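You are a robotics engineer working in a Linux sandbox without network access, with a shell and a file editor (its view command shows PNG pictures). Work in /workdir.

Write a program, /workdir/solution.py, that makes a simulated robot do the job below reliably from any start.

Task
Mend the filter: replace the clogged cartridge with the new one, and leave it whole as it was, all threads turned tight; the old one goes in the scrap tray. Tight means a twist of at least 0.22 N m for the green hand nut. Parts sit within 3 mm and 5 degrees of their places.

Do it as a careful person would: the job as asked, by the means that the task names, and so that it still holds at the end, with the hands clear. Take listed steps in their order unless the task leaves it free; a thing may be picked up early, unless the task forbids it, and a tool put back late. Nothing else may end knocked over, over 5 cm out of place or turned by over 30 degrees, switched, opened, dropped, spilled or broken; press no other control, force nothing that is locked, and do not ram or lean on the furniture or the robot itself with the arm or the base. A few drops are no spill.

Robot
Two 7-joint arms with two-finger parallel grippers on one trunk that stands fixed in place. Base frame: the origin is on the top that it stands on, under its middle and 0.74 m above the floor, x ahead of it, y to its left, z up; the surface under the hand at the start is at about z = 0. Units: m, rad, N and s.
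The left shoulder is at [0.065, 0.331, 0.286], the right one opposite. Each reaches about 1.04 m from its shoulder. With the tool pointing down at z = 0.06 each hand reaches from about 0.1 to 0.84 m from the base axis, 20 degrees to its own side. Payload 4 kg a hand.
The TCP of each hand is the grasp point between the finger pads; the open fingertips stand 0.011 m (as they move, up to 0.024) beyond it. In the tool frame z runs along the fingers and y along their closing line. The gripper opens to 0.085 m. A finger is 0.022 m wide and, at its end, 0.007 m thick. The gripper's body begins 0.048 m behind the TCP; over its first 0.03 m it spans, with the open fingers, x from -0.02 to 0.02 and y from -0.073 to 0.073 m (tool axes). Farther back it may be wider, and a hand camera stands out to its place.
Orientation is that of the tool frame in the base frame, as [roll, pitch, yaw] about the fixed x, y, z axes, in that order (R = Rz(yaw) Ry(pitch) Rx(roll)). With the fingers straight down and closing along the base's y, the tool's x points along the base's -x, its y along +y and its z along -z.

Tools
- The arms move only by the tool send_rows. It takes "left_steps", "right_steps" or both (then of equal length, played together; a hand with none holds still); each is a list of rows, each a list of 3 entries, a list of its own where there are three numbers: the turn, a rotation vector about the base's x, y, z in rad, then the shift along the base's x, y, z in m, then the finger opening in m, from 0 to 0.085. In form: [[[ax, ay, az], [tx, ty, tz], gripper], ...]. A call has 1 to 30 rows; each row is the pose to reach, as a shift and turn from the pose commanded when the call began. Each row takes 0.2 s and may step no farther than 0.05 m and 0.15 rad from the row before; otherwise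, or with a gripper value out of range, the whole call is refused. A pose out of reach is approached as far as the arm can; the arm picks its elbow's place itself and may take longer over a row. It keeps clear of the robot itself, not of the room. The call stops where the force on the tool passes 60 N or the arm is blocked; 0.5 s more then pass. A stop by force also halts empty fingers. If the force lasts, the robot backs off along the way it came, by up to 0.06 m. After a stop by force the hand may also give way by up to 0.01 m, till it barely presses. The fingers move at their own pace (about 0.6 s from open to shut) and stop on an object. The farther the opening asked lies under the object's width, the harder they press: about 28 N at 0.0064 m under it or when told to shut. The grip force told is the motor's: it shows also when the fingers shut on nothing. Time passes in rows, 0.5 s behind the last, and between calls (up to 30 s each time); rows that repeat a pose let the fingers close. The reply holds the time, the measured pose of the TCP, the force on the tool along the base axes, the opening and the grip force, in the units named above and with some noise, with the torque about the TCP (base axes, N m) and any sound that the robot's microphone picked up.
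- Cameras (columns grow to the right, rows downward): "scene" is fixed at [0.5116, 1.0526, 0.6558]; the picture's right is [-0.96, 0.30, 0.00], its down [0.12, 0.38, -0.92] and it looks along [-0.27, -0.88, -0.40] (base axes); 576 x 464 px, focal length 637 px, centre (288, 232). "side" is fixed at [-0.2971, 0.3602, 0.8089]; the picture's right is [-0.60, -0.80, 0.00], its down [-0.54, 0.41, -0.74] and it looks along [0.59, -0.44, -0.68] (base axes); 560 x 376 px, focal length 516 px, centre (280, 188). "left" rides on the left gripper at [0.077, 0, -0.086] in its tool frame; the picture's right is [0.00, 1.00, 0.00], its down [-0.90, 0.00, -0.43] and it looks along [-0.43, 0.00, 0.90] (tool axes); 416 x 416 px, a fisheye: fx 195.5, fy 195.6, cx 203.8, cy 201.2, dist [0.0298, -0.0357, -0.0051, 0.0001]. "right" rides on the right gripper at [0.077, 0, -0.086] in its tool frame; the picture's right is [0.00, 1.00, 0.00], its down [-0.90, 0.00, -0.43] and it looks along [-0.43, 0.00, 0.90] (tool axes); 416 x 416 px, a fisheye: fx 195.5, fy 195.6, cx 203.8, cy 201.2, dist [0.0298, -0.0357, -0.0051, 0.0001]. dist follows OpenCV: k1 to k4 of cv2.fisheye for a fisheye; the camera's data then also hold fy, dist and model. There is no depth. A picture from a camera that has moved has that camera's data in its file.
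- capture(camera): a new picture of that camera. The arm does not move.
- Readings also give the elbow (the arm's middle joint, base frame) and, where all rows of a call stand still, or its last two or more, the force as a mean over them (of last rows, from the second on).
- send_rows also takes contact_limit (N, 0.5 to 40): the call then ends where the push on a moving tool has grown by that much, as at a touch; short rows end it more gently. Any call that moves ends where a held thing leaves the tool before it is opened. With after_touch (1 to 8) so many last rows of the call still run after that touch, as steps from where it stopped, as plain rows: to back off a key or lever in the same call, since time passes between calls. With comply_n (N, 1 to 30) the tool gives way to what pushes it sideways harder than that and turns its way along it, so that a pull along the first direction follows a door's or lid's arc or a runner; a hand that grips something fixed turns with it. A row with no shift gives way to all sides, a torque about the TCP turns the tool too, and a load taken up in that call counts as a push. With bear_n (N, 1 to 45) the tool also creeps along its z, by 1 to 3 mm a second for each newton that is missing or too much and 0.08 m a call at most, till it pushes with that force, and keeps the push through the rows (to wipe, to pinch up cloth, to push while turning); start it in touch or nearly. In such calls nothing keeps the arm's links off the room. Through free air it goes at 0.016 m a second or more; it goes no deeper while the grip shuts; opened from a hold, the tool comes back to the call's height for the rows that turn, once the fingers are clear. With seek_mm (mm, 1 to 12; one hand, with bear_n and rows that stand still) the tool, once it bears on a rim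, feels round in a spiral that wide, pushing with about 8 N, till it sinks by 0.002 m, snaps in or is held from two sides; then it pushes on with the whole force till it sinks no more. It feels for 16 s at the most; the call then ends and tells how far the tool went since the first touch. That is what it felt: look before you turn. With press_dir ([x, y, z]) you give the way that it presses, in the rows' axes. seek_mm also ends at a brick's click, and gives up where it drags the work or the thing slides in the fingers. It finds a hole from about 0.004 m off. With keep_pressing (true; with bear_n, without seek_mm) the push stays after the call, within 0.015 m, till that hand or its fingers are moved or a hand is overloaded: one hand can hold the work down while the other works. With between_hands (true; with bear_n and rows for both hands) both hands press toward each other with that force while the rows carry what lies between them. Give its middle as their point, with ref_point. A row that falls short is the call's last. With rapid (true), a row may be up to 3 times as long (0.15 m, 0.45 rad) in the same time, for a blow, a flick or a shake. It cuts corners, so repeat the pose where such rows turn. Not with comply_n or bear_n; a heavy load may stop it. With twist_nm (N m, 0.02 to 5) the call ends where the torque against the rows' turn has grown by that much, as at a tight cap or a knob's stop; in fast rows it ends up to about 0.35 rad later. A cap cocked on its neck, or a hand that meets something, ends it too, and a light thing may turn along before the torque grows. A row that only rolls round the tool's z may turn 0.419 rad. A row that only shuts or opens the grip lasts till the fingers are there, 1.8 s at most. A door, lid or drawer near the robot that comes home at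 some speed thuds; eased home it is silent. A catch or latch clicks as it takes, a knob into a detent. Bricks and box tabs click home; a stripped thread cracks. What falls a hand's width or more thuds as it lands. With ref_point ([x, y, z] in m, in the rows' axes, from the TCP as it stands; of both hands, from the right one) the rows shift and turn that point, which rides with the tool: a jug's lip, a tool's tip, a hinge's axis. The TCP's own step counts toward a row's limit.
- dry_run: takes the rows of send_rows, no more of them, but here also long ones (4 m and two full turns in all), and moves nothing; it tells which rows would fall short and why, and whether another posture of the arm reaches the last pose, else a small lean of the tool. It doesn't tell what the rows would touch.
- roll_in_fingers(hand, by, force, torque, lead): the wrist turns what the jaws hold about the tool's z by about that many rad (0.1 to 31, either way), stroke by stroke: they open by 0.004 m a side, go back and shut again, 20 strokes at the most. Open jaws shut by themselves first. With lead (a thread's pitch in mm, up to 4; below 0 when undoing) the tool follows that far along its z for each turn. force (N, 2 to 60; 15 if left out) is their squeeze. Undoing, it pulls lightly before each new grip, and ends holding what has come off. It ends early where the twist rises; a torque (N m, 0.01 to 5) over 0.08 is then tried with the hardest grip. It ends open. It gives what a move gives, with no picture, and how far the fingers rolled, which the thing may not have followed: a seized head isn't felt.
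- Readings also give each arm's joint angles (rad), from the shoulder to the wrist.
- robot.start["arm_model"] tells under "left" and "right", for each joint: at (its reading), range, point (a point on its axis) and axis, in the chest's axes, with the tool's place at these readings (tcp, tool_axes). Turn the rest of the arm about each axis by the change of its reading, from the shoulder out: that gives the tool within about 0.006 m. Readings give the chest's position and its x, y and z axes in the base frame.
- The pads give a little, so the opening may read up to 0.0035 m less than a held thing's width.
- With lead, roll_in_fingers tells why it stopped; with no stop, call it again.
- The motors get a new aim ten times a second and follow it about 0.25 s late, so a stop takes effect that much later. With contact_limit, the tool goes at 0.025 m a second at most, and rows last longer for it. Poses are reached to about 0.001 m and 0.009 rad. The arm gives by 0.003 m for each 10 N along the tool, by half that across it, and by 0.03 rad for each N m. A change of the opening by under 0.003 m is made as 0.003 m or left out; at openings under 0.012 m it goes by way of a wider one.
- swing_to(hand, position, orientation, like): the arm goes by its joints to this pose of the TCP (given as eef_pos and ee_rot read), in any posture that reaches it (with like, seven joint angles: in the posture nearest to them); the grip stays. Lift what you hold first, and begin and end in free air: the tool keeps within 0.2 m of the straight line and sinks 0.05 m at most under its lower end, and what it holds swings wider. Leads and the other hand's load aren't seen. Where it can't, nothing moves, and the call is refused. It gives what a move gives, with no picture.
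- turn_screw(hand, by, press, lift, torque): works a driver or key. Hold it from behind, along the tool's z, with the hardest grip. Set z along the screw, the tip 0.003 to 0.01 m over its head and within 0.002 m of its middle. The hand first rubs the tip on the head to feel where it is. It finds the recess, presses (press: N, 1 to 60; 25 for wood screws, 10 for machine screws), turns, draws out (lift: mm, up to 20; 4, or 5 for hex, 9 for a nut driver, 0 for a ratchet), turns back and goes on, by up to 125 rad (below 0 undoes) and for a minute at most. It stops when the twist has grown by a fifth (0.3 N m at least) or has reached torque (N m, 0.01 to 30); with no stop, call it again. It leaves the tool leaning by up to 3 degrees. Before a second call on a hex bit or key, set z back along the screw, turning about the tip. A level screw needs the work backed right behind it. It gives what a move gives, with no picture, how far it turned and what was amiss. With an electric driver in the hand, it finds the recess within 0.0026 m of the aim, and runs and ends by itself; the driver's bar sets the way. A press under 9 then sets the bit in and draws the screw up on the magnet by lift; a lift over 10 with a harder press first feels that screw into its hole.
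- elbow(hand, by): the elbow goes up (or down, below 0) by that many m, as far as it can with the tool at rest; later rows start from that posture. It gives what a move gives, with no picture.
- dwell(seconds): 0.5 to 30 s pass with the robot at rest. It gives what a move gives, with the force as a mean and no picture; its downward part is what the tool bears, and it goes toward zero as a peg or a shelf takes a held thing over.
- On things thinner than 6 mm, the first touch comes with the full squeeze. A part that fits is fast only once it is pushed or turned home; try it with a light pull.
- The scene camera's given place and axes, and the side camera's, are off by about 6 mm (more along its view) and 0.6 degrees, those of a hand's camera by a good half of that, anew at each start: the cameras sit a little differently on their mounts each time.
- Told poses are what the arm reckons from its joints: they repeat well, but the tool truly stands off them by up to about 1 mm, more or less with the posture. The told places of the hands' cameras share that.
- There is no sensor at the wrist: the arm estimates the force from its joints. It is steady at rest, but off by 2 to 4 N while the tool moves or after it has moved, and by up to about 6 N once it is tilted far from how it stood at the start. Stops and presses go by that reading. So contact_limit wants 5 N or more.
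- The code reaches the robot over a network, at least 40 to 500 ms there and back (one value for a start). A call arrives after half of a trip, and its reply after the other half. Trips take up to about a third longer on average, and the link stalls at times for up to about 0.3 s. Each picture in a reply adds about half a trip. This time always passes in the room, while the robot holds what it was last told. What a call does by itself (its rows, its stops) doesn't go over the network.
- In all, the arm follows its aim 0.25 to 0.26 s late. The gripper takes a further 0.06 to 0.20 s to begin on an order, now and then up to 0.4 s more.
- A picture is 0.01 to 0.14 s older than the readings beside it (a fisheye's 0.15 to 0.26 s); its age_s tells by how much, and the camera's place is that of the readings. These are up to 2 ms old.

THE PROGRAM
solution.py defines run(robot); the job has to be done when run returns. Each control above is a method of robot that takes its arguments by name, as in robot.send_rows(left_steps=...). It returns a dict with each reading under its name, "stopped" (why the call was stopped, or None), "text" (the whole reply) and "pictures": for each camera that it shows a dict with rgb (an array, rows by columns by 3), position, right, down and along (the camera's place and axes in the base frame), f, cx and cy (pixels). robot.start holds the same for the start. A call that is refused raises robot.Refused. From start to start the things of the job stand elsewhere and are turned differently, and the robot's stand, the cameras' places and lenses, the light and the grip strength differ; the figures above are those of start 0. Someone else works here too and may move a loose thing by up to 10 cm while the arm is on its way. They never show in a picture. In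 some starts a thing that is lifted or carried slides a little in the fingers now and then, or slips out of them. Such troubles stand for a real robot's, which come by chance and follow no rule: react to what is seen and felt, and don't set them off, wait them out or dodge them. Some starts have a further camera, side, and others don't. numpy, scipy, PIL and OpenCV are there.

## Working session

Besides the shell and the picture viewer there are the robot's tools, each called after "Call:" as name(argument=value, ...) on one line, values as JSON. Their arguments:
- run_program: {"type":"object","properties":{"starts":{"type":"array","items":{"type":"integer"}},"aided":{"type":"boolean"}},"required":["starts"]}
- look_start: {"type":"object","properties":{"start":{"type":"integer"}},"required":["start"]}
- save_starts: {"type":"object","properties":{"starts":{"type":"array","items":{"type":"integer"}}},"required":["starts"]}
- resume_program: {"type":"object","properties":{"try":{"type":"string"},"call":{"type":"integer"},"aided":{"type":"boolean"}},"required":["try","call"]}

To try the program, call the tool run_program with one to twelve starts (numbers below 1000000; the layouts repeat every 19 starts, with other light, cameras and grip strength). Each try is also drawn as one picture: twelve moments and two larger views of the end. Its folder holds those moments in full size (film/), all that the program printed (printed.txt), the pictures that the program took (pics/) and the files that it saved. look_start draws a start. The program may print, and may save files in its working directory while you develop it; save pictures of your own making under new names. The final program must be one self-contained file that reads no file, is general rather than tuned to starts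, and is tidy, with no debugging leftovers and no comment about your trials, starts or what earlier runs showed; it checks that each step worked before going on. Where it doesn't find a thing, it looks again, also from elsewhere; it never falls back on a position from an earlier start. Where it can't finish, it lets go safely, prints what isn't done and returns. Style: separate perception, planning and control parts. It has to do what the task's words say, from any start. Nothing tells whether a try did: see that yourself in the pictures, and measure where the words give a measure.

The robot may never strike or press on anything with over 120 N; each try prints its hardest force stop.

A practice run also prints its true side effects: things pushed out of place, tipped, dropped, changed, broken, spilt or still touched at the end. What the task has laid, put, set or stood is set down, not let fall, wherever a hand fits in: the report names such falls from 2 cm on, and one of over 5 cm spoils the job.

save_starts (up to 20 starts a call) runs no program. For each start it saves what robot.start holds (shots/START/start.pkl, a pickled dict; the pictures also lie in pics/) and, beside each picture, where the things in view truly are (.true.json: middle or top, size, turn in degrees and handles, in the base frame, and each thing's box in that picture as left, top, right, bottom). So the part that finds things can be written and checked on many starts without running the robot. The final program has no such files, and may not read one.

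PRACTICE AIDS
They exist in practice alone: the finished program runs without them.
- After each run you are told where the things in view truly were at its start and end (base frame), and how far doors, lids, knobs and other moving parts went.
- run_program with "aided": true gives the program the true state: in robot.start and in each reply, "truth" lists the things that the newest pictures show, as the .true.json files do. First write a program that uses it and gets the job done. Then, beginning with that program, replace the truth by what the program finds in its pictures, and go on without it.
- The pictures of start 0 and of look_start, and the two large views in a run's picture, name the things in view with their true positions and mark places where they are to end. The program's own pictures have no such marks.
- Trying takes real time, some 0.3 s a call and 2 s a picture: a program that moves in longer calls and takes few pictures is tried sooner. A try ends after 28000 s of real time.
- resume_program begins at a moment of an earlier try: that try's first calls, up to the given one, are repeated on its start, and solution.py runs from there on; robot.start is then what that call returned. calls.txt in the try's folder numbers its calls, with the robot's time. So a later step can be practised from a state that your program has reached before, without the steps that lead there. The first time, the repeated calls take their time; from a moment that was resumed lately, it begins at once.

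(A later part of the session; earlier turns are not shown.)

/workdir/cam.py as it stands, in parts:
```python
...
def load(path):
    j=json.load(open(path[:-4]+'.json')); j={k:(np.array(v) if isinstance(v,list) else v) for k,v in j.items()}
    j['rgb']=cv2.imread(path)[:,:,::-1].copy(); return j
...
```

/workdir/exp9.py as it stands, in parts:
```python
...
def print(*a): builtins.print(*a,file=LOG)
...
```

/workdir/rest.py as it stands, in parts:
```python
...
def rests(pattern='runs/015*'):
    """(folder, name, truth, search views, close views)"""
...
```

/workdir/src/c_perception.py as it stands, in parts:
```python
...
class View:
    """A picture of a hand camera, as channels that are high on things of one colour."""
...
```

```bash
cd /workdir && cat src/f_job.py
```

```text
# ---------------------------------------------------------------------------------------------
# The job
# ---------------------------------------------------------------------------------------------

FIRST_LOOKS = [(0.26, 0.0), (0.26, 0.15), (0.26, -0.15), (0.4, 0.0), (0.18, 0.0), (0.4, 0.2), (0.4, -0.2)]
STROKE = 4 * LOBE
MOST_STROKES = 16
SQUEEZE = 0.01             # of the opening under a part's width, for the full grip
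SPIRAL = [np.zeros(3)] * 2 + [radius * level(2 * math.pi * index / count)
                              for radius, count in ((0.0018, 6), (0.0036, 10)) for index in range(count)]


class Mender:
    """One arm works at a time, while the other is parked."""

    def __init__(self, robot):
        self.arms = {side: Arm(robot, side) for side in SIDES}
        self.arm = self.main = self.bench = None
        unknown = np.zeros(3)
        self.nuts = [Part(f"{which} nut", NUT, "green", unknown, stud=index)
                     for index, which in enumerate(("right", "left"))]
        self.yoke = Part("yoke", YOKE, "blue", unknown)
        self.bell = Part("bell", BELL, "light", unknown)
        self.old = Part("clogged cartridge", CARTRIDGE, "brown", unknown)
        self.new = Part("new cartridge", CARTRIDGE, "light", unknown, lost=True)

    def steps(self):
        return [("look at the bench", self.survey, None),
                *[(f"take off the {part.name}", self.take_off, part) for part in (*self.nuts, self.yoke, self.bell)],
                ("scrap the clogged cartridge", self.scrap, self.old),
                *[(f"fit the {part.name}", self.fit, part) for part in (self.new, self.bell, self.yoke)],
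                *[(f"screw on the {nut.name}", self.screw_on, nut) for nut in self.nuts],
                *[(f"check that the {nut.name} is tight", self.retighten, nut) for nut in self.nuts],
                ("check that the clogged cartridge is in the tray", self.check_scrap, self.old)]

    def persist(self, step, part):
        """Do a step; after a mishap, free the hand and begin it again."""
        for attempts_left in reversed(range(6)):
            try:
                return step(part) if part else step()
            except Trouble as trouble:
                print(f"Trouble: {trouble}.")
                log("TROUBLE", trouble)  # dbg
                self.free_hand()
                if not attempts_left:
                    raise

    def free_hand(self):
        """Set down whatever is held, open the fingers, and rise."""
        arm = self.arm
        with suppress(Trouble):
            if arm and arm.hold:
                self.put_aside()
        with suppress(Trouble):
            if arm and arm.hold:
                arm.feel(arm.pose.at(0.02))
                arm.hold.part.lose(arm.position)
                arm.hold = None
            if arm:
                arm.fingers(min(WIDEST, arm.gap + 0.025))
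                arm.move(arm.pose.at(max(arm.position[2], CARRY_HEIGHT + 0.03)))

    def withdraw(self):
        with suppress(Trouble):
            if self.arm:
                self.arm.swing(PARKED)

    # ----- getting about

    def use(self, side):
        arm = self.arms[side]
        if arm is not self.arm:
            for other in self.arms.values():
                if other is not arm:
                    other.swing(PARKED)
            self.arm = None
            arm.swing(READY)
            self.arm = arm
        return arm

    def go(self, options, what, standoff=lambda pose: pose, opening=None):
        """Go to the standoff of the cheapest option that an arm reaches, and give that option."""
        options = sorted((option for option in options if option.cost < math.inf), key=lambda option: option.cost)
        for side in dict.fromkeys(option.side for option in options):
            arm = self.use(side)
            for option in [option for option in options if option.side == side][:40]:
                way = self.bench.route(arm.pose, standoff(option.pose), opening or arm.opening, arm.hold)
                if arm.reaches([*way, option.pose]):
                    log("  go", what, side, "cost %.2f" % option.cost, pose_text(option.pose), len(way))  # dbg
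                    arm.move(way[0])
                    arm.mind_elbow()
                    arm.opening = opening or arm.opening
                    arm.move(*way[1:], settle=2)
                    return option
        raise Unreachable(f"no hand gets to {what}")

    def look_at(self, point, height):
        sides = [self.arm.side] if self.arm.hold else SIDES
        options = [replace(option, cost=option.cost + 2 * (side != self.arm.side))
                   for side in sides for option in self.bench.lookouts(side, point, height)]
        self.go(options, "a lookout", opening=None if self.arm.hold else WIDEST)
        return self.arm.look()

    # ----- finding things

    def survey(self):
        """Find the filter with each hand's camera and calibrate that on it; then map the bench."""
        studs, views = {}, []
        for side in ("right", "left"):
            studs[side], high = self.study_filter(self.use(side))
            views += high
        centre = studs["left"].mean(0)
        tray = find_tray(views, centre, 0.35)
        self.bench = Bench(studs, TableMap(views, centre), tray or Tray(centre, 0.0))
        self.bench.parts = [*self.nuts, self.yoke, self.bell, self.old, self.new]
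        for part in self.bench.parts[:-1]:
            part.become(self.bench.seat(part, self.arm.side))
        if not tray:
            self.locate_tray()
        self.main = max(SIDES, key=lambda side: apart(shoulder(side), self.bench.tray.centre))
        self.new.lose(centre)
        for guess in guesses(views, self.new, centre, 0.35)[:1]:
            self.new.become(guess)
        if self.new.lost:
            self.search(self.new)
        log("survey", studs, self.bench.tray, self.main, self.new.centre)  # dbg

    @staticmethod
    def study_filter(arm):
        """Gives the studs' tops, and views of the bench from high up."""
        def view(point, height, yaw, offset=CAMERA_OFFSET):
            goal = Pose.of(arm.side, at_height(point, height) + offset * level(yaw), yaw)
            if not (within_reach(arm.side, goal) and arm.reaches([goal])):
                return []
            arm.move(goal, settle=2)
            return [arm.look()]

        arm.opening, sign = WIDEST, SIDES[arm.side]
        for point in FIRST_LOOKS:
            high = view(point, 0.36, math.pi)
            studs = find_studs(high[0]) if high else None
            if studs is None:
                continue
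            centre = studs.mean(0)
            neutral = neutral_yaw(arm.side, centre)
            high += view(centre + [0.06, -0.2 * sign, 0], 0.36, math.pi)
            arm.move(Pose(at_height(centre, 0.36), neutral + 2.2 * sign))
            close = [seen for turn in (2.2, 0.75, -0.75, -2.2)
                     for seen in view(centre, 0.225, neutral + turn * sign, 0.03)]
            high += view(centre, 0.34, neutral - 2.0 * sign, 0.03)
            calibration = calibrate([high[0], *close, high[-1]], studs)
            if calibration:
                arm.mount, studs = calibration
                for seen in high:
                    seen.set_mount(arm.mount)
                return studs, high
        raise Trouble("the filter is not to be seen")

    def places_to_look(self, near):
        ahead = level(0.0)
        yield near
        for distance in (0.09, 0.2):
            for turn in (0.0, 2.1, -2.1, 1.05, -1.05, math.pi):
                point = near + distance * level(turn)
                if point @ ahead > 0.05:
                    yield point

    def locate_tray(self):
        for point in self.places_to_look(self.bench.tray.centre):
            with suppress(Unreachable):
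                tray = find_tray([self.look_at(point, 0.33)], point, 0.2)
                if tray:
                    self.bench.tray = tray
                    return
        raise Trouble("the scrap tray is not to be seen")

    def search(self, part):
        """Look for a lost part from above, first where it was last, then round about."""
        views, tried = [], []
        for point in self.places_to_look(part.centre):
            with suppress(Unreachable):
                views.append(self.look_at(point, 0.3))
                for guess in guesses(views[-2:], part, point, 0.25)[:3]:
                    twins = [other for other in self.bench.parts
                             if other is not part and other.shape is part.shape and not other.lost]
                    if any(apart(guess.centre, known.centre) < 0.02 for known in twins + tried):
                        continue
                    tried.append(guess)
                    seen = measure(self.look_at(guess.centre, CARRY_HEIGHT + 0.02), guess)
                    if seen:
                        log("  found", part_text(seen))  # dbg
                        return part.become(seen)
        raise Trouble(f"the {part.name} is not to be seen")

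    def sight(self, part):
        """Look whether the part is about where it is thought to be, and note where exactly."""
        seen = measure(self.arm.look(), part)
        log("  sight", part_text(part), "->", seen and part_text(seen))  # dbg
        if seen:
            part.become(seen)
        else:
            part.lose(part.centre)
        return seen is not None

    def on_filter(self, part):
        seat = self.bench.seat(part, self.arm.side)
        return not part.lost and apart(part.centre, seat.centre) < 0.008 and part.foot > seat.foot - 0.005

    # ----- taking and putting

    def approach(self, part):
        """Hover over the part until it is seen to be under the hand; gives the pose to grasp it in."""
        for _ in range(4):
            if part.lost:
                self.search(part)
            option = self.go(self.bench.grasps(part, self.main), f"the {part.name}",
                             lambda pose: hover_over(part, pose), opening_for(part))
            expected = replace(part)
            if self.sight(part) and apart(part.centre, expected.centre) < 0.006:
                turn = part.heading - expected.heading if part.shape.length else 0.0
                return grasp_of(option.side, part, option.pose.yaw + turn, option.pose.lean)
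        raise Trouble(f"the {part.name} is not where it was seen")

    def grip(self, part, grasp):
        arm = self.arm
        arm.move(grasp, settle=1)
        arm.fingers(part.shape.width - SQUEEZE)
        if not arm.holds(part):
            part.lose(part.centre)
            raise Trouble(f"the fingers did not close on the {part.name}")

    def close_on(self, part):
        grasp = self.approach(part)
        if self.arm.feel(grasp, 0.005, 8.0):
            part.lose(part.centre)
            raise Trouble(f"the fingers met something on their way to the {part.name}")
        self.grip(part, grasp)

    def pick(self, part):
        """Take the part as it rests, and free it from the filter if it is on it."""
        self.close_on(part)
        arm, fitted = self.arm, self.on_filter(part)
        if fitted and part.shape is NUT:
            self.unscrew(part)
        else:
            seen = measure(arm.look(), part)
            log("  in hand", part_text(part), "->", seen and part_text(seen))  # dbg
            part.become(seen or part)
            arm.hold = Hold.of(part, arm.pose)
        if fitted and arm.feel(arm.pose.shifted(UP * (part.shape.entry + 0.005 - part.foot)), 0.005, 15.0):
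            arm.hold = None
            part.lose(part.centre)
            raise Trouble(f"the {part.name} sticks")

    def pick_upright(self, part):
        """Take the part upright and straight from above; stand it on a better spot first if need be."""
        for _ in range(4):
            self.pick(part)
            if part.pitch == UPRIGHT and abs(self.arm.hold.lean) < 0.1:
                return
            self.put_aside()
        raise Trouble(f"the {part.name} cannot be taken upright")

    def lower(self, pose, past=0.004):
        """Feel down to a pose in which the held part should rest; gives how far short it stopped."""
        self.arm.feel(pose.shifted(-past * UP))
        log("  lower short %.1f" % ((self.arm.position[2] - pose.position[2]) * 1000), self.arm.stopped)  # dbg
        return self.arm.position[2] - pose.position[2]

    def set_down(self, option):
        """Set the held part down from above. False, still holding it, if something is in the way
        or nothing is there to bear it."""
        if self.arm.feel(option.pose.shifted(0.024 * UP), 0.005) or self.lower(option.pose, 0.012) < -0.009:
            return False
        self.let_go(option.rest)
        return True

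    def let_go(self, rest):
        """Open the fingers, rise, and see that the part stays as it should."""
        arm, part = self.arm, self.arm.hold.part
        arm.hold = None
        part.become(rest)
        arm.fingers(opening_for(part))
        arm.move(hover_over(part, arm.pose), settle=2)
        self.sight(part)

    def put_aside(self):
        arm = self.arm
        for _ in range(4):
            option = self.go(self.bench.spots(arm.hold, arm.side), "a free spot",
                             lambda pose: pose.shifted(0.13 * UP))
            if self.set_down(option):
                return
            self.bench.table.rule_out(option.rest.centre, 0.06)
        raise Trouble(f"there is no spot for the {arm.hold.part.name}")

    def insert(self, part, foot):
        """Lower the held part into its seat until its foot is at this height. Where it lands on a
        rim, try again a little to each side. Gives the part as it then rests."""
        arm = self.arm
        seat = self.bench.seat(part, arm.side)
        yaws = [seat.heading, seat.heading + math.pi] if part.shape.length else self.bench.yaws()
        option = self.go(self.bench.puts(arm.hold, arm.side, at_height(seat.centre, foot), yaws),
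                         "the filter", lambda pose: pose.shifted(UP * (CARRY_HEIGHT - foot)))
        arm.feel(option.pose.shifted(UP * (part.shape.entry - foot + 0.002)), 0.005)
        for offset in SPIRAL:
            pose = option.pose.shifted(offset)
            above = arm.position[2] + 0.003
            arm.move(arm.pose.at(above), pose.at(above), settle=1)
            if self.lower(pose) < 0.002:
                return option.rest
            seen = measure(arm.look(), option.rest)
            log("  seated?", part_text(option.rest), "->", seen and part_text(seen))  # dbg
            if seen and apart(seen.centre, seat.centre) < 0.002:
                return option.rest
        raise Trouble(f"the {part.name} does not go into its seat")

    # ----- turning nuts

    def regrip(self, nut, lobes, foot):
        """Open, turn by so many of the nut's lobes, and grip it again with its foot at this height."""
        arm = self.arm
        nut.become(nut.resting(at_height(self.bench.seat(nut, arm.side).centre, foot)))
        arm.fingers(opening_for(nut))
        arm.roll(lobes * LOBE)
        self.grip(nut, grasp_of(arm.side, nut, arm.pose.yaw, 0.0))

    def unscrew(self, nut):
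        """Turn the gripped nut stroke by stroke until it follows a light pull."""
        arm = self.arm
        end = neutral_yaw(arm.side, nut.centre) + STROKE / 2
        for _ in range(MOST_STROKES):
            hold, turn = Hold.of(nut, arm.pose), end - arm.pose.yaw
            arm.roll(turn)
            height = arm.position[2]
            arm.move(arm.pose.shifted(0.004 * UP), settle=2)
            foot = min(nut.foot + THREAD_PITCH * turn / (2 * math.pi), NUT.seat + THREAD_LENGTH)
            log("  undo rise %.1f gap %.1f" % ((arm.position[2] - height) * 1000, arm.gap * 1000))  # dbg
            if arm.position[2] > height + 0.0018 and arm.holds(nut):
                nut.become(nut.resting(at_height(nut.centre, foot)))
                arm.hold = hold
                return
            self.regrip(nut, -round(STROKE / LOBE), foot)
        raise Trouble(f"the {nut.name} does not come off")

    def tighten(self, nut):
        """Turn the gripped nut down stroke by stroke, in short steps near its seat. It is tight once
        it stays behind and its lobes force the fingers apart: against the full grip, that takes
        about twice the 0.22 N m that is asked."""
        arm = self.arm
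        neutral = neutral_yaw(arm.side, nut.centre)
        for _ in range(MOST_STROKES):
            turn = max(0.0, arm.pose.yaw - neutral + STROKE / 2)
            steps = 1 if nut.foot > NUT.seat + THREAD_PITCH else math.ceil(turn / 0.3)
            narrowest = arm.gap
            for _ in range(steps):
                arm.roll(-turn / steps)
                narrowest = min(narrowest, arm.gap)
                log("  do up", pose_text(arm.pose), "twist %.2f gap %.1f" % (arm.twist, arm.gap * 1000), arm.stopped)  # dbg
                if arm.gap > narrowest + 0.0015:
                    return
            foot = max(nut.foot - THREAD_PITCH * turn / (2 * math.pi), NUT.seat)
            self.regrip(nut, round((neutral + STROKE / 2 - arm.pose.yaw - 0.3) / LOBE), foot)
        raise Trouble(f"the {nut.name} does not get tight")

    def leave_nut(self, nut):
        """Let go of the tightened nut and see that it is down on the yoke."""
        arm = self.arm
        seat = self.bench.seat(nut, arm.side)
        nut.become(seat)
        arm.fingers(opening_for(nut))
        arm.move(hover_over(nut, arm.pose), settle=2)
        if not self.sight(nut) or apart(nut.centre, seat.centre) > 0.0016:
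            raise Trouble(f"the {nut.name} is not seen down on the yoke")

    # ----- the steps

    def take_off(self, part):
        self.pick(part)
        self.put_aside()

    def scrap(self, part):
        self.pick_upright(part)
        arm, bench = self.arm, self.bench
        for _ in range(3):
            aim = at_height(bench.tray.centre, TRAY_FLOOR)
            option = self.go(bench.puts(arm.hold, arm.side, aim, bench.yaws()), "the tray",
                             lambda pose: pose.shifted(0.13 * UP))
            tray = find_tray([arm.look()], aim, 0.03)
            log("  tray", bench.tray, tray)  # dbg
            if not tray:
                self.locate_tray()
            elif tray.holds(aim, 0.04) and self.set_down(option):
                return
            else:
                bench.tray = tray
        raise Trouble(f"the {part.name} cannot be set into the tray")

    def check_scrap(self, part):
        self.locate_tray()
        if part.lost or not self.sight(part):
            self.search(part)
        if not self.bench.tray.holds(part.centre, 0.01):
            self.scrap(part)

    def fit(self, part):
        self.pick_upright(part)
        self.let_go(self.insert(part, part.shape.seat))

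    def screw_on(self, nut):
        self.pick_upright(nut)
        nut.become(self.insert(nut, NUT.seat + THREAD_LENGTH))
        self.arm.hold = None
        self.tighten(nut)
        self.leave_nut(nut)

    def retighten(self, nut):
        self.close_on(nut)
        self.tighten(nut)
        self.leave_nut(nut)


def run(robot):
    mender = Mender(robot)
    steps = mender.steps()
    for index, (what, step, part) in enumerate(steps):
        log("STEP", what)  # dbg
        try:
            mender.persist(step, part)
        except Trouble:
            print("Not done: " + "; ".join(what for what, _, _ in steps[index:]) + ".")
            break
    else:
        print("The filter is mended.")
    mender.withdraw()
```

```bash
cd /workdir && cat build.py dbg.py off.py rest.py; ls hooks; cat hooks/drop.py; ls runs | tail -40
```

```text
import sys,glob,re
mode=sys.argv[1] if len(sys.argv)>1 else 'debug'
files=sorted(glob.glob('/workdir/src/*.py')); parts=[open(f).read().strip('\n') for f in files]
if mode=='final':
    text='\n\n\n'.join(parts)+'\n'
    text=''.join(l for l in text.splitlines(True) if not l.rstrip().endswith('# dbg'))
    assert 'log(' not in text.replace('np.log(','') and 'dbg' not in text
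else:
    parts.insert(1,open('/workdir/dbg.py').read())
    parts.append('_look=Arm.look\nArm.look=lambda self: note_view(self,_look(self))')
    parts+= [open(f).read() for f in sys.argv[2:]]
    text='\n\n\n'.join(parts)+'\n'
compile(text,'solution.py','exec')
open('/workdir/solution.py','w').write(text); print(mode,len(text.splitlines()),'lines')
import pickle as _pickle, time as _time
_LOG = open('log.txt', 'w', buffering=1); _T0 = _time.time(); _STATE = {'clock': 0, 'truth': {}, 'n': 0, 'reply': None}
np.set_printoptions(precision=4, suppress=True, linewidth=200)
def log(*a): print('%6.1f' % _STATE['clock'], *a, file=_LOG)
def pose_text(p): return '%s yaw %.0f lean %.0f' % ((p.position * 1000).round(1), math.degrees(p.yaw), math.degrees(p.lean))
def part_text(p): return '%s %s h %.1f p %.0f' % (p.name, (p.centre * 1000).round(1), math.degrees(p.heading), math.degrees(p.pitch))
def note_reply(arm, reply):
    _STATE['clock'] = reply.get('clock', 0); _STATE['reply'] = reply
    k = arm.side; text = reply.get('text', '')
    i = text.lower().find('sound'); snd = text[i:i + 90].replace('\n', ' ') if i >= 0 else ''
    print('%6.1f' % _STATE['clock'], '        .', k, pose_text(arm.pose), 'gap %.1f' % (arm.gap * 1000), 'gf', reply.get(k + '_gripper_force'), 'F', reply.get(k + '_ft_force'), 'tw %.3f' % arm.twist,
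          'elb', arm.elbow.round(2), 'q7', reply[k + '_joint angles'][6], arm.stopped or '', snd, file=_LOG)
    for t in reply.get('truth', []) or []:
        if 'centre' not in t or t['name'] in ('filter leaflet',): continue
        row = (t['name'], tuple(t['centre']), t.get('tilt'), round(t.get('yaw', 0) / 3))
        if row not in _STATE['truth']:
            _STATE['truth'][row] = 1; print('%6.1f' % _STATE['clock'], '        T', t['name'], t['centre'], 'yaw', t.get('yaw'), 'tilt', t.get('tilt'), file=_LOG)
def note_view(arm, view):
    _STATE['n'] += 1; log('        pic', _STATE['n'])
    with open('views.pkl', 'ab') as f: _pickle.dump(dict(n=_STATE['n'], side=arm.side, picture=view.picture, mount=arm.mount, position=arm.position, axes=arm.axes, gap=arm.gap, truth=_STATE['reply'].get('truth'), clock=_STATE['clock']), f)
    return view
import glob,pickle,re,time,os
exec(''.join(open(f).read()+'\n' for f in sorted(glob.glob('/workdir/src/*.py'))))
VERB=[False]
def log(*a):
    if VERB[0]: print(*a)
np.set_printoptions(precision=4, suppress=True, linewidth=200)
def pose_text(p): return '%s yaw %.0f lean %.0f' % ((p.position * 1000).round(), math.degrees(p.yaw), math.degrees(p.lean))
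def part_text(p): return '%s %s h %.1f p %.0f' % (p.name, (p.centre * 1000).round(1), math.degrees(p.heading), math.degrees(p.pitch))
def load_views(folder):
    out=[]
    with open(folder+'/views.pkl','rb') as f:
        while True:
            try: out.append(pickle.load(f))
            except EOFError: return out
from off import *
def rests(pattern='runs/015*'):
    """(folder, name, truth, search views, close views)"""
    out=[]
    for d in sorted(glob.glob(pattern)):
        R={r['n']:r for r in load_views(d)}; cur=None
        for line in open(d+'/log.txt'):
            w=line.split()
            if 'DROPPED' in line: cur=dict(d=d,name=line.split('DROPPED ')[1].split(' [')[0],far=[],close=[],t=None); out.append(cur); key='far'
            elif cur and 'REST' in line: cur['t']=eval(line[line.index('{'):]) if '{' in line else None; key='close'
            elif cur and w[1]=='pic' : cur[key].append(R[int(w[2])])
            elif cur and w[1]=='go' and 'lookout' not in line: cur=None
    return out
if __name__=='__main__':
    import sys
    ims=[]
    for c in rests():
        if not any(k in c['name'] for k in sys.argv[1].split(',')) or not c['t'] or not c['close']: continue
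        half=float(sys.argv[2]); 
        for r in c['close'][:int(sys.argv[3])][::-1][:1]:
            v=View(r['picture'],r['mount']); G=grid_about(np.array(c['t']['centre']),100,half/100)[::-1,::-1]; u,w=np.moveaxis(v.project(G),-1,0).astype(np.float32)
            im=cv2.remap(r['picture']['rgb'][...,::-1].copy(),u,w,cv2.INTER_CUBIC); e=(v.eye-c['t']['centre'])*1000
            cv2.putText(im,'%s %d t%d y%d'%(c['d'][-2:],r['n'],c['t']['tilt'],c['t']['yaw']),(2,12),0,0.42,(0,255,255),1); cv2.putText(im,'%d %d %d'%tuple(e),(2,196),0,0.42,(0,255,255),1); ims.append(im)
    while len(ims)%6: ims.append(ims[0]*0)
    cv2.imwrite('v/a.png',np.vstack([np.hstack(ims[i:i+6]) for i in range(0,len(ims),6)]))
collect.py
drop.py
layout.py
reach.py
import random as _random
_DROP = {'rows': None}
_rows = Arm.rows; _reaches = Arm.reaches
def _drop_rows(self, poses, position, axes):
    rows = _rows(self, poses, position, axes)
    if self.hold and _DROP['rows'] is not None and not _DROP.get('dry') and _DROP.get('part') is self.hold.part:
        for row in rows:
            _DROP['rows'] -= 1
            if _DROP['rows'] < 0: row[2] = self.hold.part.shape.width + 0.014
        if _DROP['rows'] < 0:
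            rows = rows + [rows[-1]] * max(0, 6 + _DROP['rows']); _DROP['rows'] = None; log('HOOK drops', self.hold.part.name)
    return rows
def _dry(self, way):
    _DROP['dry'] = True
    try: return _reaches(self, way)
    finally: _DROP['dry'] = False
Arm.rows = _drop_rows; Arm.reaches = _dry
010_start27
010_start28
010_start29
010_start30
011_start31
011_start32
011_start33
011_start34
011_start35
011_start36
011_start37
011_start46
012_start38
012_start49
012_start52
012_start65
013_start35
013_start52
014_start39
014_start40
014_start41
014_start42
014_start43
014_start44
014_start45
014_start47
014_start54
014_start55
014_start71
014_start84
015_start40
015_start41
015_start43
015_start44
015_start45
015_start47
015_start48
015_start50
015_start53
015_start55
```

View /workdir/start0/pics/000_scene.png

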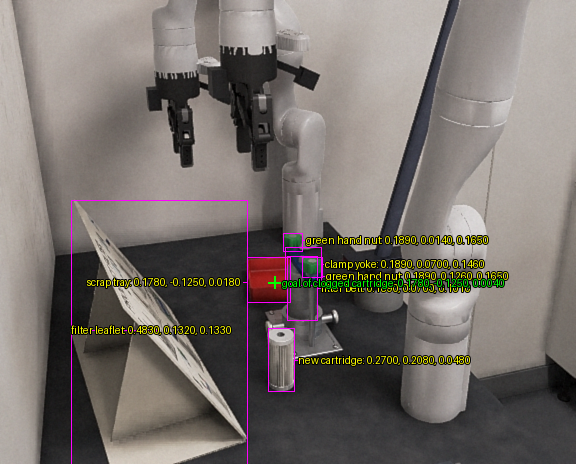

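```bash
cd /workdir && cat hooks/collect.py && python -c "
from rest import *
for c in rests():
    t=c['t']; print(c['d'][-2:],c['name'], t and (np.array(t['centre'])*1000).round(), t and t['tilt'], t and t['yaw'], len(c['far']), len(c['close']))
"
```

```text
_NAMES = {'yoke': 'clamp yoke', 'bell': 'filter bell', 'right nut': 'green hand nut', 'left nut': 'green hand nut'}
_run = run
def run(robot):
    lay = _layout(robot); print('layout', lay)
    _random.seed(lay); m = Mender(robot); m.survey()
    def truth_of(part):
        m.arm.read(robot.dwell(seconds=1)); T = _STATE['reply']['truth'] + robot.capture(camera='scene').get('truth', []); ts = [t for t in T if t['name'] == _NAMES.get(part.name, part.name) and 'centre' in t]
        if part.shape is NUT:
            other = [n for n in m.nuts if n is not part][0]; ts = [t for t in ts if np.linalg.norm(np.array(t['centre']) - other.centre) > 0.015]
        return ts[0] if ts else None
    for part in (*m.nuts, m.yoke, m.bell, m.old, m.new):
        try:
            m.pick(part); _DROP.update(part=part, rows=_random.randint(1, 11)); m.put_aside()
        except Trouble as e: log('TROUBLE', e)
        m.free_hand(); at = part.centre.copy(); log('DROPPED', part.name, at)
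        for point in (at, at + [0.08, 0.06, 0]):
            with suppress(Trouble): m.look_at(point, 0.3)
        t = truth_of(part); print(part.name[:5], at[:2].round(2), t and (t['centre'], t['tilt'])); log('REST', part.name, t)
        if not t or t['centre'][2] < -0.05: continue
        part.lost = False; part.centre = np.array(t['centre']); part.pitch = min((UPRIGHT, LYING, UPSIDE_DOWN), key=lambda p: abs(p - math.radians(t['tilt'])))
        part.heading = math.radians(t['yaw'] + (90 if part.pitch == LYING and part.shape is not YOKE else 0))
        for h in (0.22, part.top + 0.08):
            with suppress(Trouble): m.look_at(part.centre, h)
        if part.centre[2] > 0.08 and part is not m.old: break
40 right nut [ 255. -120.   17.] 0 -5.0 2 2
40 left nut [267.  66.  15.] 90 -79.0 2 2
40 yoke [208. -13.  42.] 2 -90.0 2 2
40 bell [533.  30.  28.] 90 84.0 2 2
40 clogged cartridge [139.  20.  88.] 0 -85.0 2 2
40 new cartridge [283.  73.  20.] 90 -162.0 2 2
41 right nut [ 189. -134.   13.] 0 18.0 2 2
41 left nut [ 248. -334.   15.] 90 18.0 2 2
41 yoke [96. 89.  6.] 180 -119.0 2 2
41 bell [189. -30. 101.] 0 -21.0 2 2
43 right nut [ 316. -100.   13.] 0 -26.0 2 2
43 left nut [275. -17.  13.] 0 15.0 2 2
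43 yoke [ 373. -119.    6.] 0 -82.0 2 2
43 bell [ 68. -75.  40.] 77 37.0 2 2
43 clogged cartridge [ 68. 114.  20.] 90 -11.0 2 2
43 new cartridge [191. 226.  48.] 0 -124.0 2 2
44 right nut [294.  38.  15.] 90 -156.0 2 2
44 left nut [362.  91.  15.] 90 -33.0 2 2
44 yoke [ 361. -119.    6.] 180 -59.0 2 2
44 bell [356. 285.  28.] 90 127.0 2 2
44 clogged cartridge [188.  70.  88.] 0 -106.0 2 2
44 new cartridge [327. 153.  48.] 0 71.0 2 2
45 right nut [311.  36.  15.] 90 -43.0 2 2
45 left nut [316. 287.  13.] 180 -160.0 2 2
45 yoke [ 374. -182.    6.] 0 -33.0 2 2
45 bell [ 84. -35.  28.] 90 -23.0 2 2
45 clogged cartridge [189. -31.  88.] 0 -93.0 2 2
45 new cartridge [277. 162.  20.] 90 -108.0 2 2
47 right nut [173. -47.  13.] 0 -6.0 2 2
47 left nut [ 82. -32.  13.] 0 -12.0 2 2
47 yoke [ 166. -143.    6.] 0 -59.0 2 2
47 bell [289. 458.  28.] 90 -175.0 2 2
47 clogged cartridge [189.  70.  88.] 0 -60.0 2 2
47 new cartridge [136. 250.  20.] 90 49.0 2 2
48 right nut [ 152. -146.   13.] 0 -34.0 2 2
48 left nut [ 44. 104.  13.] 180 -137.0 2 2
48 yoke [67. 23.  6.] 0 -96.0 2 2
48 bell [206. 177.  28.] 90 -71.0 2 2
48 clogged cartridge [297.  53.  20.] 90 -161.0 2 2
48 new cartridge [213. 287.  48.] 0 71.0 2 2
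50 right nut [255. 110.  15.] 90 110.0 2 2
50 left nut [ 422. -334.   15.] 90 71.0 2 2
50 yoke [ 283. -161.    6.] 0 -82.0 2 2
50 bell [438. -88.  28.] 90 -102.0 2 2
50 clogged cartridge [ 256. -352.   20.] 90 22.0 2 2
50 new cartridge [176. 204.  20.] 90 157.0 2 2
53 right nut [ 162. -178.   13.] 0 14.0 2 2
53 left nut [125.  10.  17.] 164 168.0 2 2
53 yoke [ 119. -159.   14.] 59 6.0 2 2
53 bell [189. -30. 101.] 0 -94.0 2 2
55 right nut [243. -80.  13.] 0 147.0 2 2
55 left nut [ 97. 231.  15.] 90 157.0 2 2
55 yoke [270. -34.   6.] 180 96.0 2 2
55 bell [76. 80. 61.] 0 105.0 2 2
55 clogged cartridge [ 175. -126.   36.] 111 -42.0 2 2
55 new cartridge [  68. -213.   20.] 90 116.0 2 2
```

```bash
cd /workdir && python rest.py cartridge,bell 0.11 1 && cp v/a.png v/b.png
```

```text
(no output)
```

View /workdir/v/b.png

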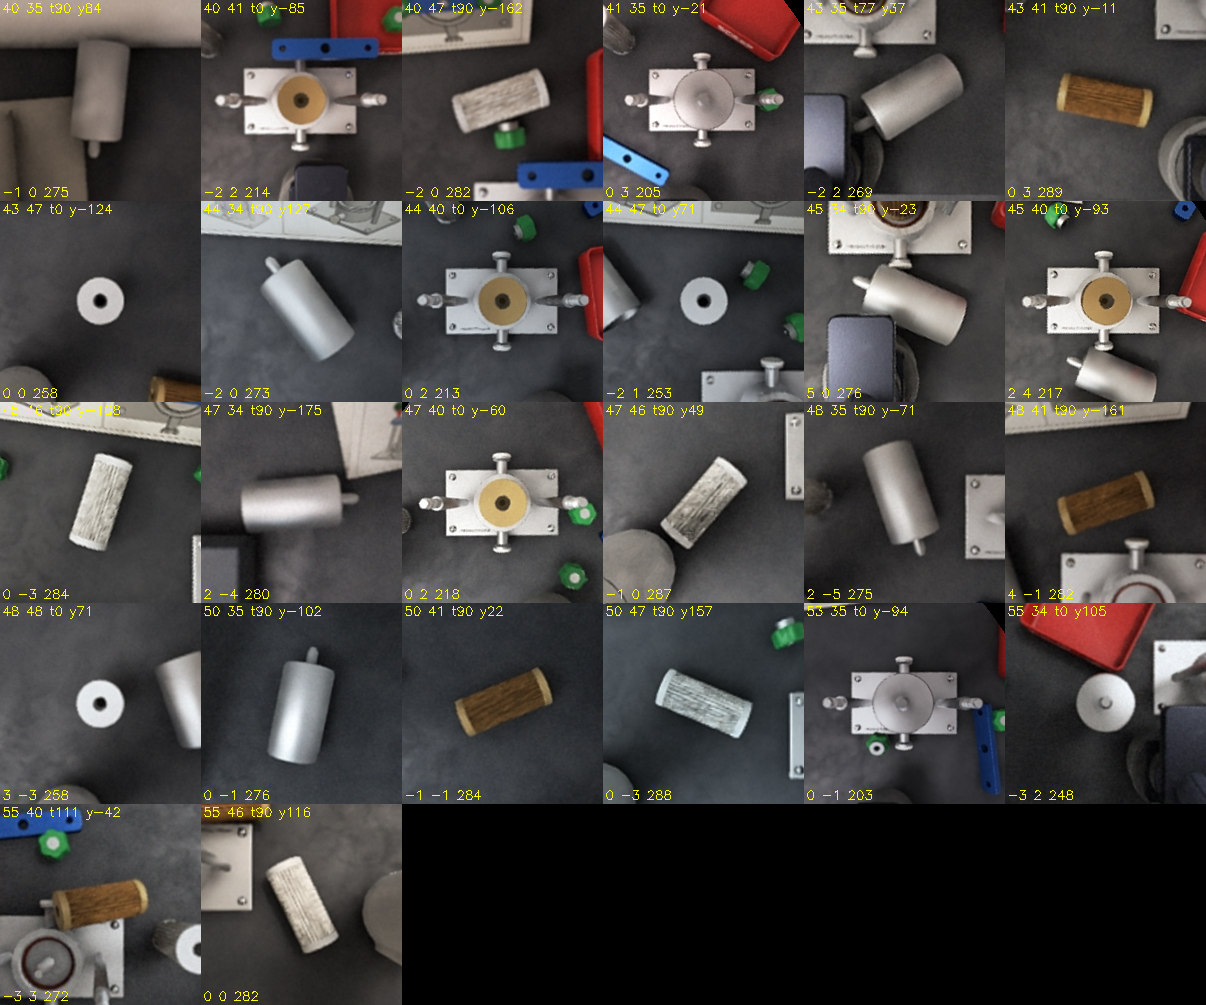

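```bash
cd /workdir && python rest.py nut 0.04 2 && cp v/a.png v/b.png && python rest.py yoke 0.11 1
```

```text
(no output)
```

View /workdir/v/b.png

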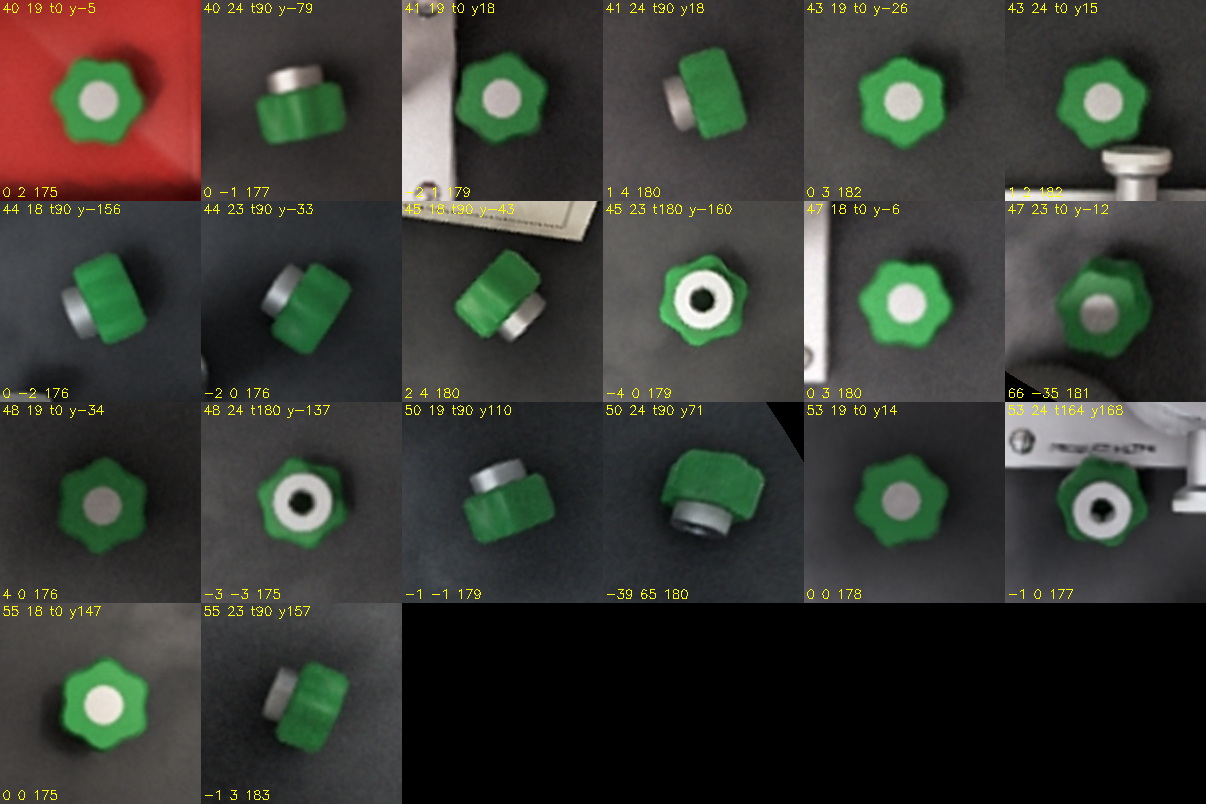

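View /workdir/v/a.png

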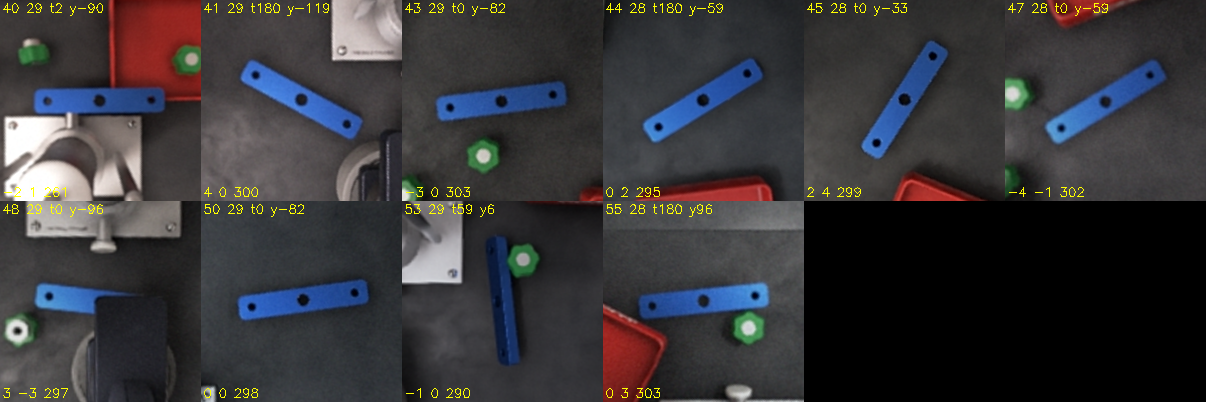

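```bash
cd /workdir && cat t10.py; python - <<'E'
from off import *
B=pickle.load(open('bells.pkl','rb')); print(len(B))
ims=[]
for s,r,t in B:
    v=View(r['picture'],r['mount']); t=np.array(t)
    print(s,r['n'],(t*1000).round(1),'gap %.0f'%(r['gap']*1000),((v.eye-t)*1000).round())
E
```

```text
from off import *
ims=[]; S=[]
for d in sorted(glob.glob('runs/01[245]*')):
    for r in load_views(d):
        if not np.any(r['mount']) or not r['truth']: continue
        for t in r['truth']:
            if 'bell' in t['name'] and t['tilt']<1 and apart(t['centre'],r['position'])<0.01 and 0.01<r['position'][2]-t['centre'][2]<0.125 and not any(x['name']=='clamp yoke' and x['centre'][2]>0.1 for x in r['truth']):
                S.append((d[-2:],r,np.array(t['centre'])))
pickle.dump(S,open('bells.pkl','wb')); print(len(S))
for d,r,c in S[::2][:36]:
    v=View(r['picture'],r['mount']); c=c+UP*0.0395; g=grid_about(np.zeros(3),100,0.00036); G=c+g[...,:1]*r['axes'][:,0]+g[...,1:2]*r['axes'][:,1]
    u,w=np.moveaxis(v.project(G),-1,0).astype(np.float32)
    im=cv2.remap(r['picture']['rgb'][...,::-1].copy(),u,w,cv2.INTER_CUBIC)
    for a in np.linspace(0,6.28,36): im[int(100+0.028/0.00036*np.cos(a)),int(100+0.028/0.00036*np.sin(a))]=(255,0,255)
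    cv2.putText(im,d+' %d'%r['n'],(4,16),0,0.5,(0,255,255),1); ims.append(im)
while len(ims)%6: ims.append(ims[0]*0)
cv2.imwrite('v/a.png',np.vstack([np.hstack(ims[i:i+6]) for i in range(0,len(ims),6)]))
73
38 21 [189.  70. 101.] gap 74 [ 53. -55. 195.]
38 22 [189.  70. 101.] gap 56 [ 54. -56. 114.]
38 23 [289. 380.  61.] gap 75 [ 56.  54. 194.]
49 22 [139.  20. 101.] gap 74 [ 59. -54. 193.]
49 23 [140.  21. 101.] gap 56 [ 58. -55. 112.]
49 24 [215. 161.  61.] gap 74 [  2. -79. 192.]
49 32 [215. 161.  61.] gap 74 [ 23. -76. 192.]
49 33 [215. 161.  61.] gap 56 [ 23. -76. 112.]
49 34 [139.  21. 101.] gap 74 [ 24. -76. 193.]
52 25 [189.  70. 101.] gap 74 [ 53. -54. 192.]
52 27 [64. 96. 61.] gap 75 [ 56.  55. 192.]
65 21 [111. -70. 101.] gap 74 [ 55.  53. 189.]
65 22 [111. -70. 101.] gap 56 [ 55.  54. 109.]
65 23 [ 286. -281.   61.] gap 75 [ 76.  -0. 190.]
65 31 [ 286. -281.   61.] gap 75 [ 75.  19. 190.]
65 32 [ 286. -281.   61.] gap 55 [ 75.  19. 108.]
65 33 [111. -70. 101.] gap 75 [ 38.  66. 189.]
39 21 [189.  70. 101.] gap 74 [ 55. -54. 186.]
39 22 [190.  71. 101.] gap 56 [ 55. -56. 106.]
39 23 [283. 365.  61.] gap 75 [ -0.  80. 186.]
39 31 [283. 365.  61.] gap 74 [ 39.  70. 186.]
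39 32 [282. 365.  61.] gap 56 [ 40.  69. 107.]
39 44 [187.  74. 108.] gap 56 [ 56. -55. 107.]
39 45 [185.  73. 109.] gap 56 [ 55. -55. 107.]
39 46 [184.  72. 109.] gap 56 [ 57. -55. 106.]
39 47 [184.  69. 109.] gap 56 [ 56. -55. 106.]
39 48 [186.  68. 109.] gap 56 [ 56. -56. 106.]
39 49 [189.  68. 107.] gap 56 [ 56. -55. 107.]
39 50 [189.  70. 101.] gap 74 [ 56. -56. 186.]
42 22 [189.  20. 101.] gap 74 [ 55. -57. 191.]
42 23 [189.  20. 101.] gap 56 [ 55. -56. 112.]
42 24 [  78. -140.   61.] gap 75 [ 54. -56. 191.]
42 33 [  78. -140.   61.] gap 75 [ 55. -57. 191.]
42 34 [  78. -141.   61.] gap 56 [ 56. -56. 112.]
42 37 [  87. -140.   61.] gap 75 [ 39. -69. 191.]
42 38 [  86. -140.   61.] gap 56 [ 40. -70. 112.]
42 41 [  71. -151.   61.] gap 75 [ 56. -56. 191.]
42 42 [  70. -152.   61.] gap 56 [ 56. -56. 111.]
42 43 [188.  20. 101.] gap 74 [ 56. -56. 191.]
54 21 [189.  70. 101.] gap 74 [ 54. -45. 184.]
54 22 [189.  70. 101.] gap 56 [ 54. -45. 104.]
54 23 [ 274. -210.   61.] gap 75 [  6. -68. 184.]
54 31 [ 274. -210.   61.] gap 75 [ 24. -66. 184.]
54 32 [ 274. -210.   61.] gap 56 [ 23. -67. 105.]
54 33 [189.  71. 101.] gap 74 [ 53. -46. 184.]
71 21 [189.  70. 101.] gap 74 [ 53. -53. 190.]
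71 22 [189.  70. 101.] gap 56 [ 53. -52. 112.]
71 23 [ 64. 100.  61.] gap 75 [ 53.  55. 191.]
71 34 [ 64. 100.  61.] gap 75 [ 21. -71. 190.]
71 35 [ 64. 100.  61.] gap 55 [ 18. -73. 110.]
71 36 [189.  70. 101.] gap 74 [ 52. -52. 191.]
84 21 [111. -70. 101.] gap 74 [ 49.  52. 184.]
84 22 [111. -70. 101.] gap 56 [ 51.  52. 104.]
84 23 [ 230. -160.   61.] gap 75 [ 50.  52. 185.]
40 31 [139.  20. 101.] gap 74 [ 52. -52. 186.]
40 32 [139.  20. 101.] gap 56 [ 51. -52. 108.]
41 31 [189. -30. 101.] gap 74 [ 55. -51. 190.]
43 31 [189. -30. 101.] gap 74 [ 51. -54. 193.]
43 32 [189. -30. 101.] gap 56 [ 52. -55. 113.]
44 30 [189.  70. 101.] gap 74 [ 52. -52. 185.]
44 31 [189.  70. 101.] gap 56 [ 53. -53. 106.]
45 30 [189. -30. 101.] gap 74 [ 56. -50. 189.]
45 31 [190. -29. 101.] gap 56 [ 56. -51. 110.]
47 30 [189.  70. 101.] gap 74 [ 52. -59. 192.]
47 31 [189.  70. 101.] gap 56 [ 52. -60. 112.]
48 31 [189.  20. 101.] gap 74 [ 58. -56. 186.]
48 32 [189.  20. 101.] gap 56 [ 60. -56. 107.]
50 31 [139.  20. 101.] gap 74 [ 55. -59. 187.]
50 32 [139.  20. 101.] gap 56 [ 55. -59. 109.]
53 31 [189. -30. 101.] gap 74 [ 56. -56. 188.]
53 32 [190. -29. 101.] gap 56 [ 55. -56. 110.]
55 30 [111. -70. 101.] gap 74 [ 56.  57. 192.]
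55 31 [111. -70. 101.] gap 56 [ 56.  58. 113.]
```

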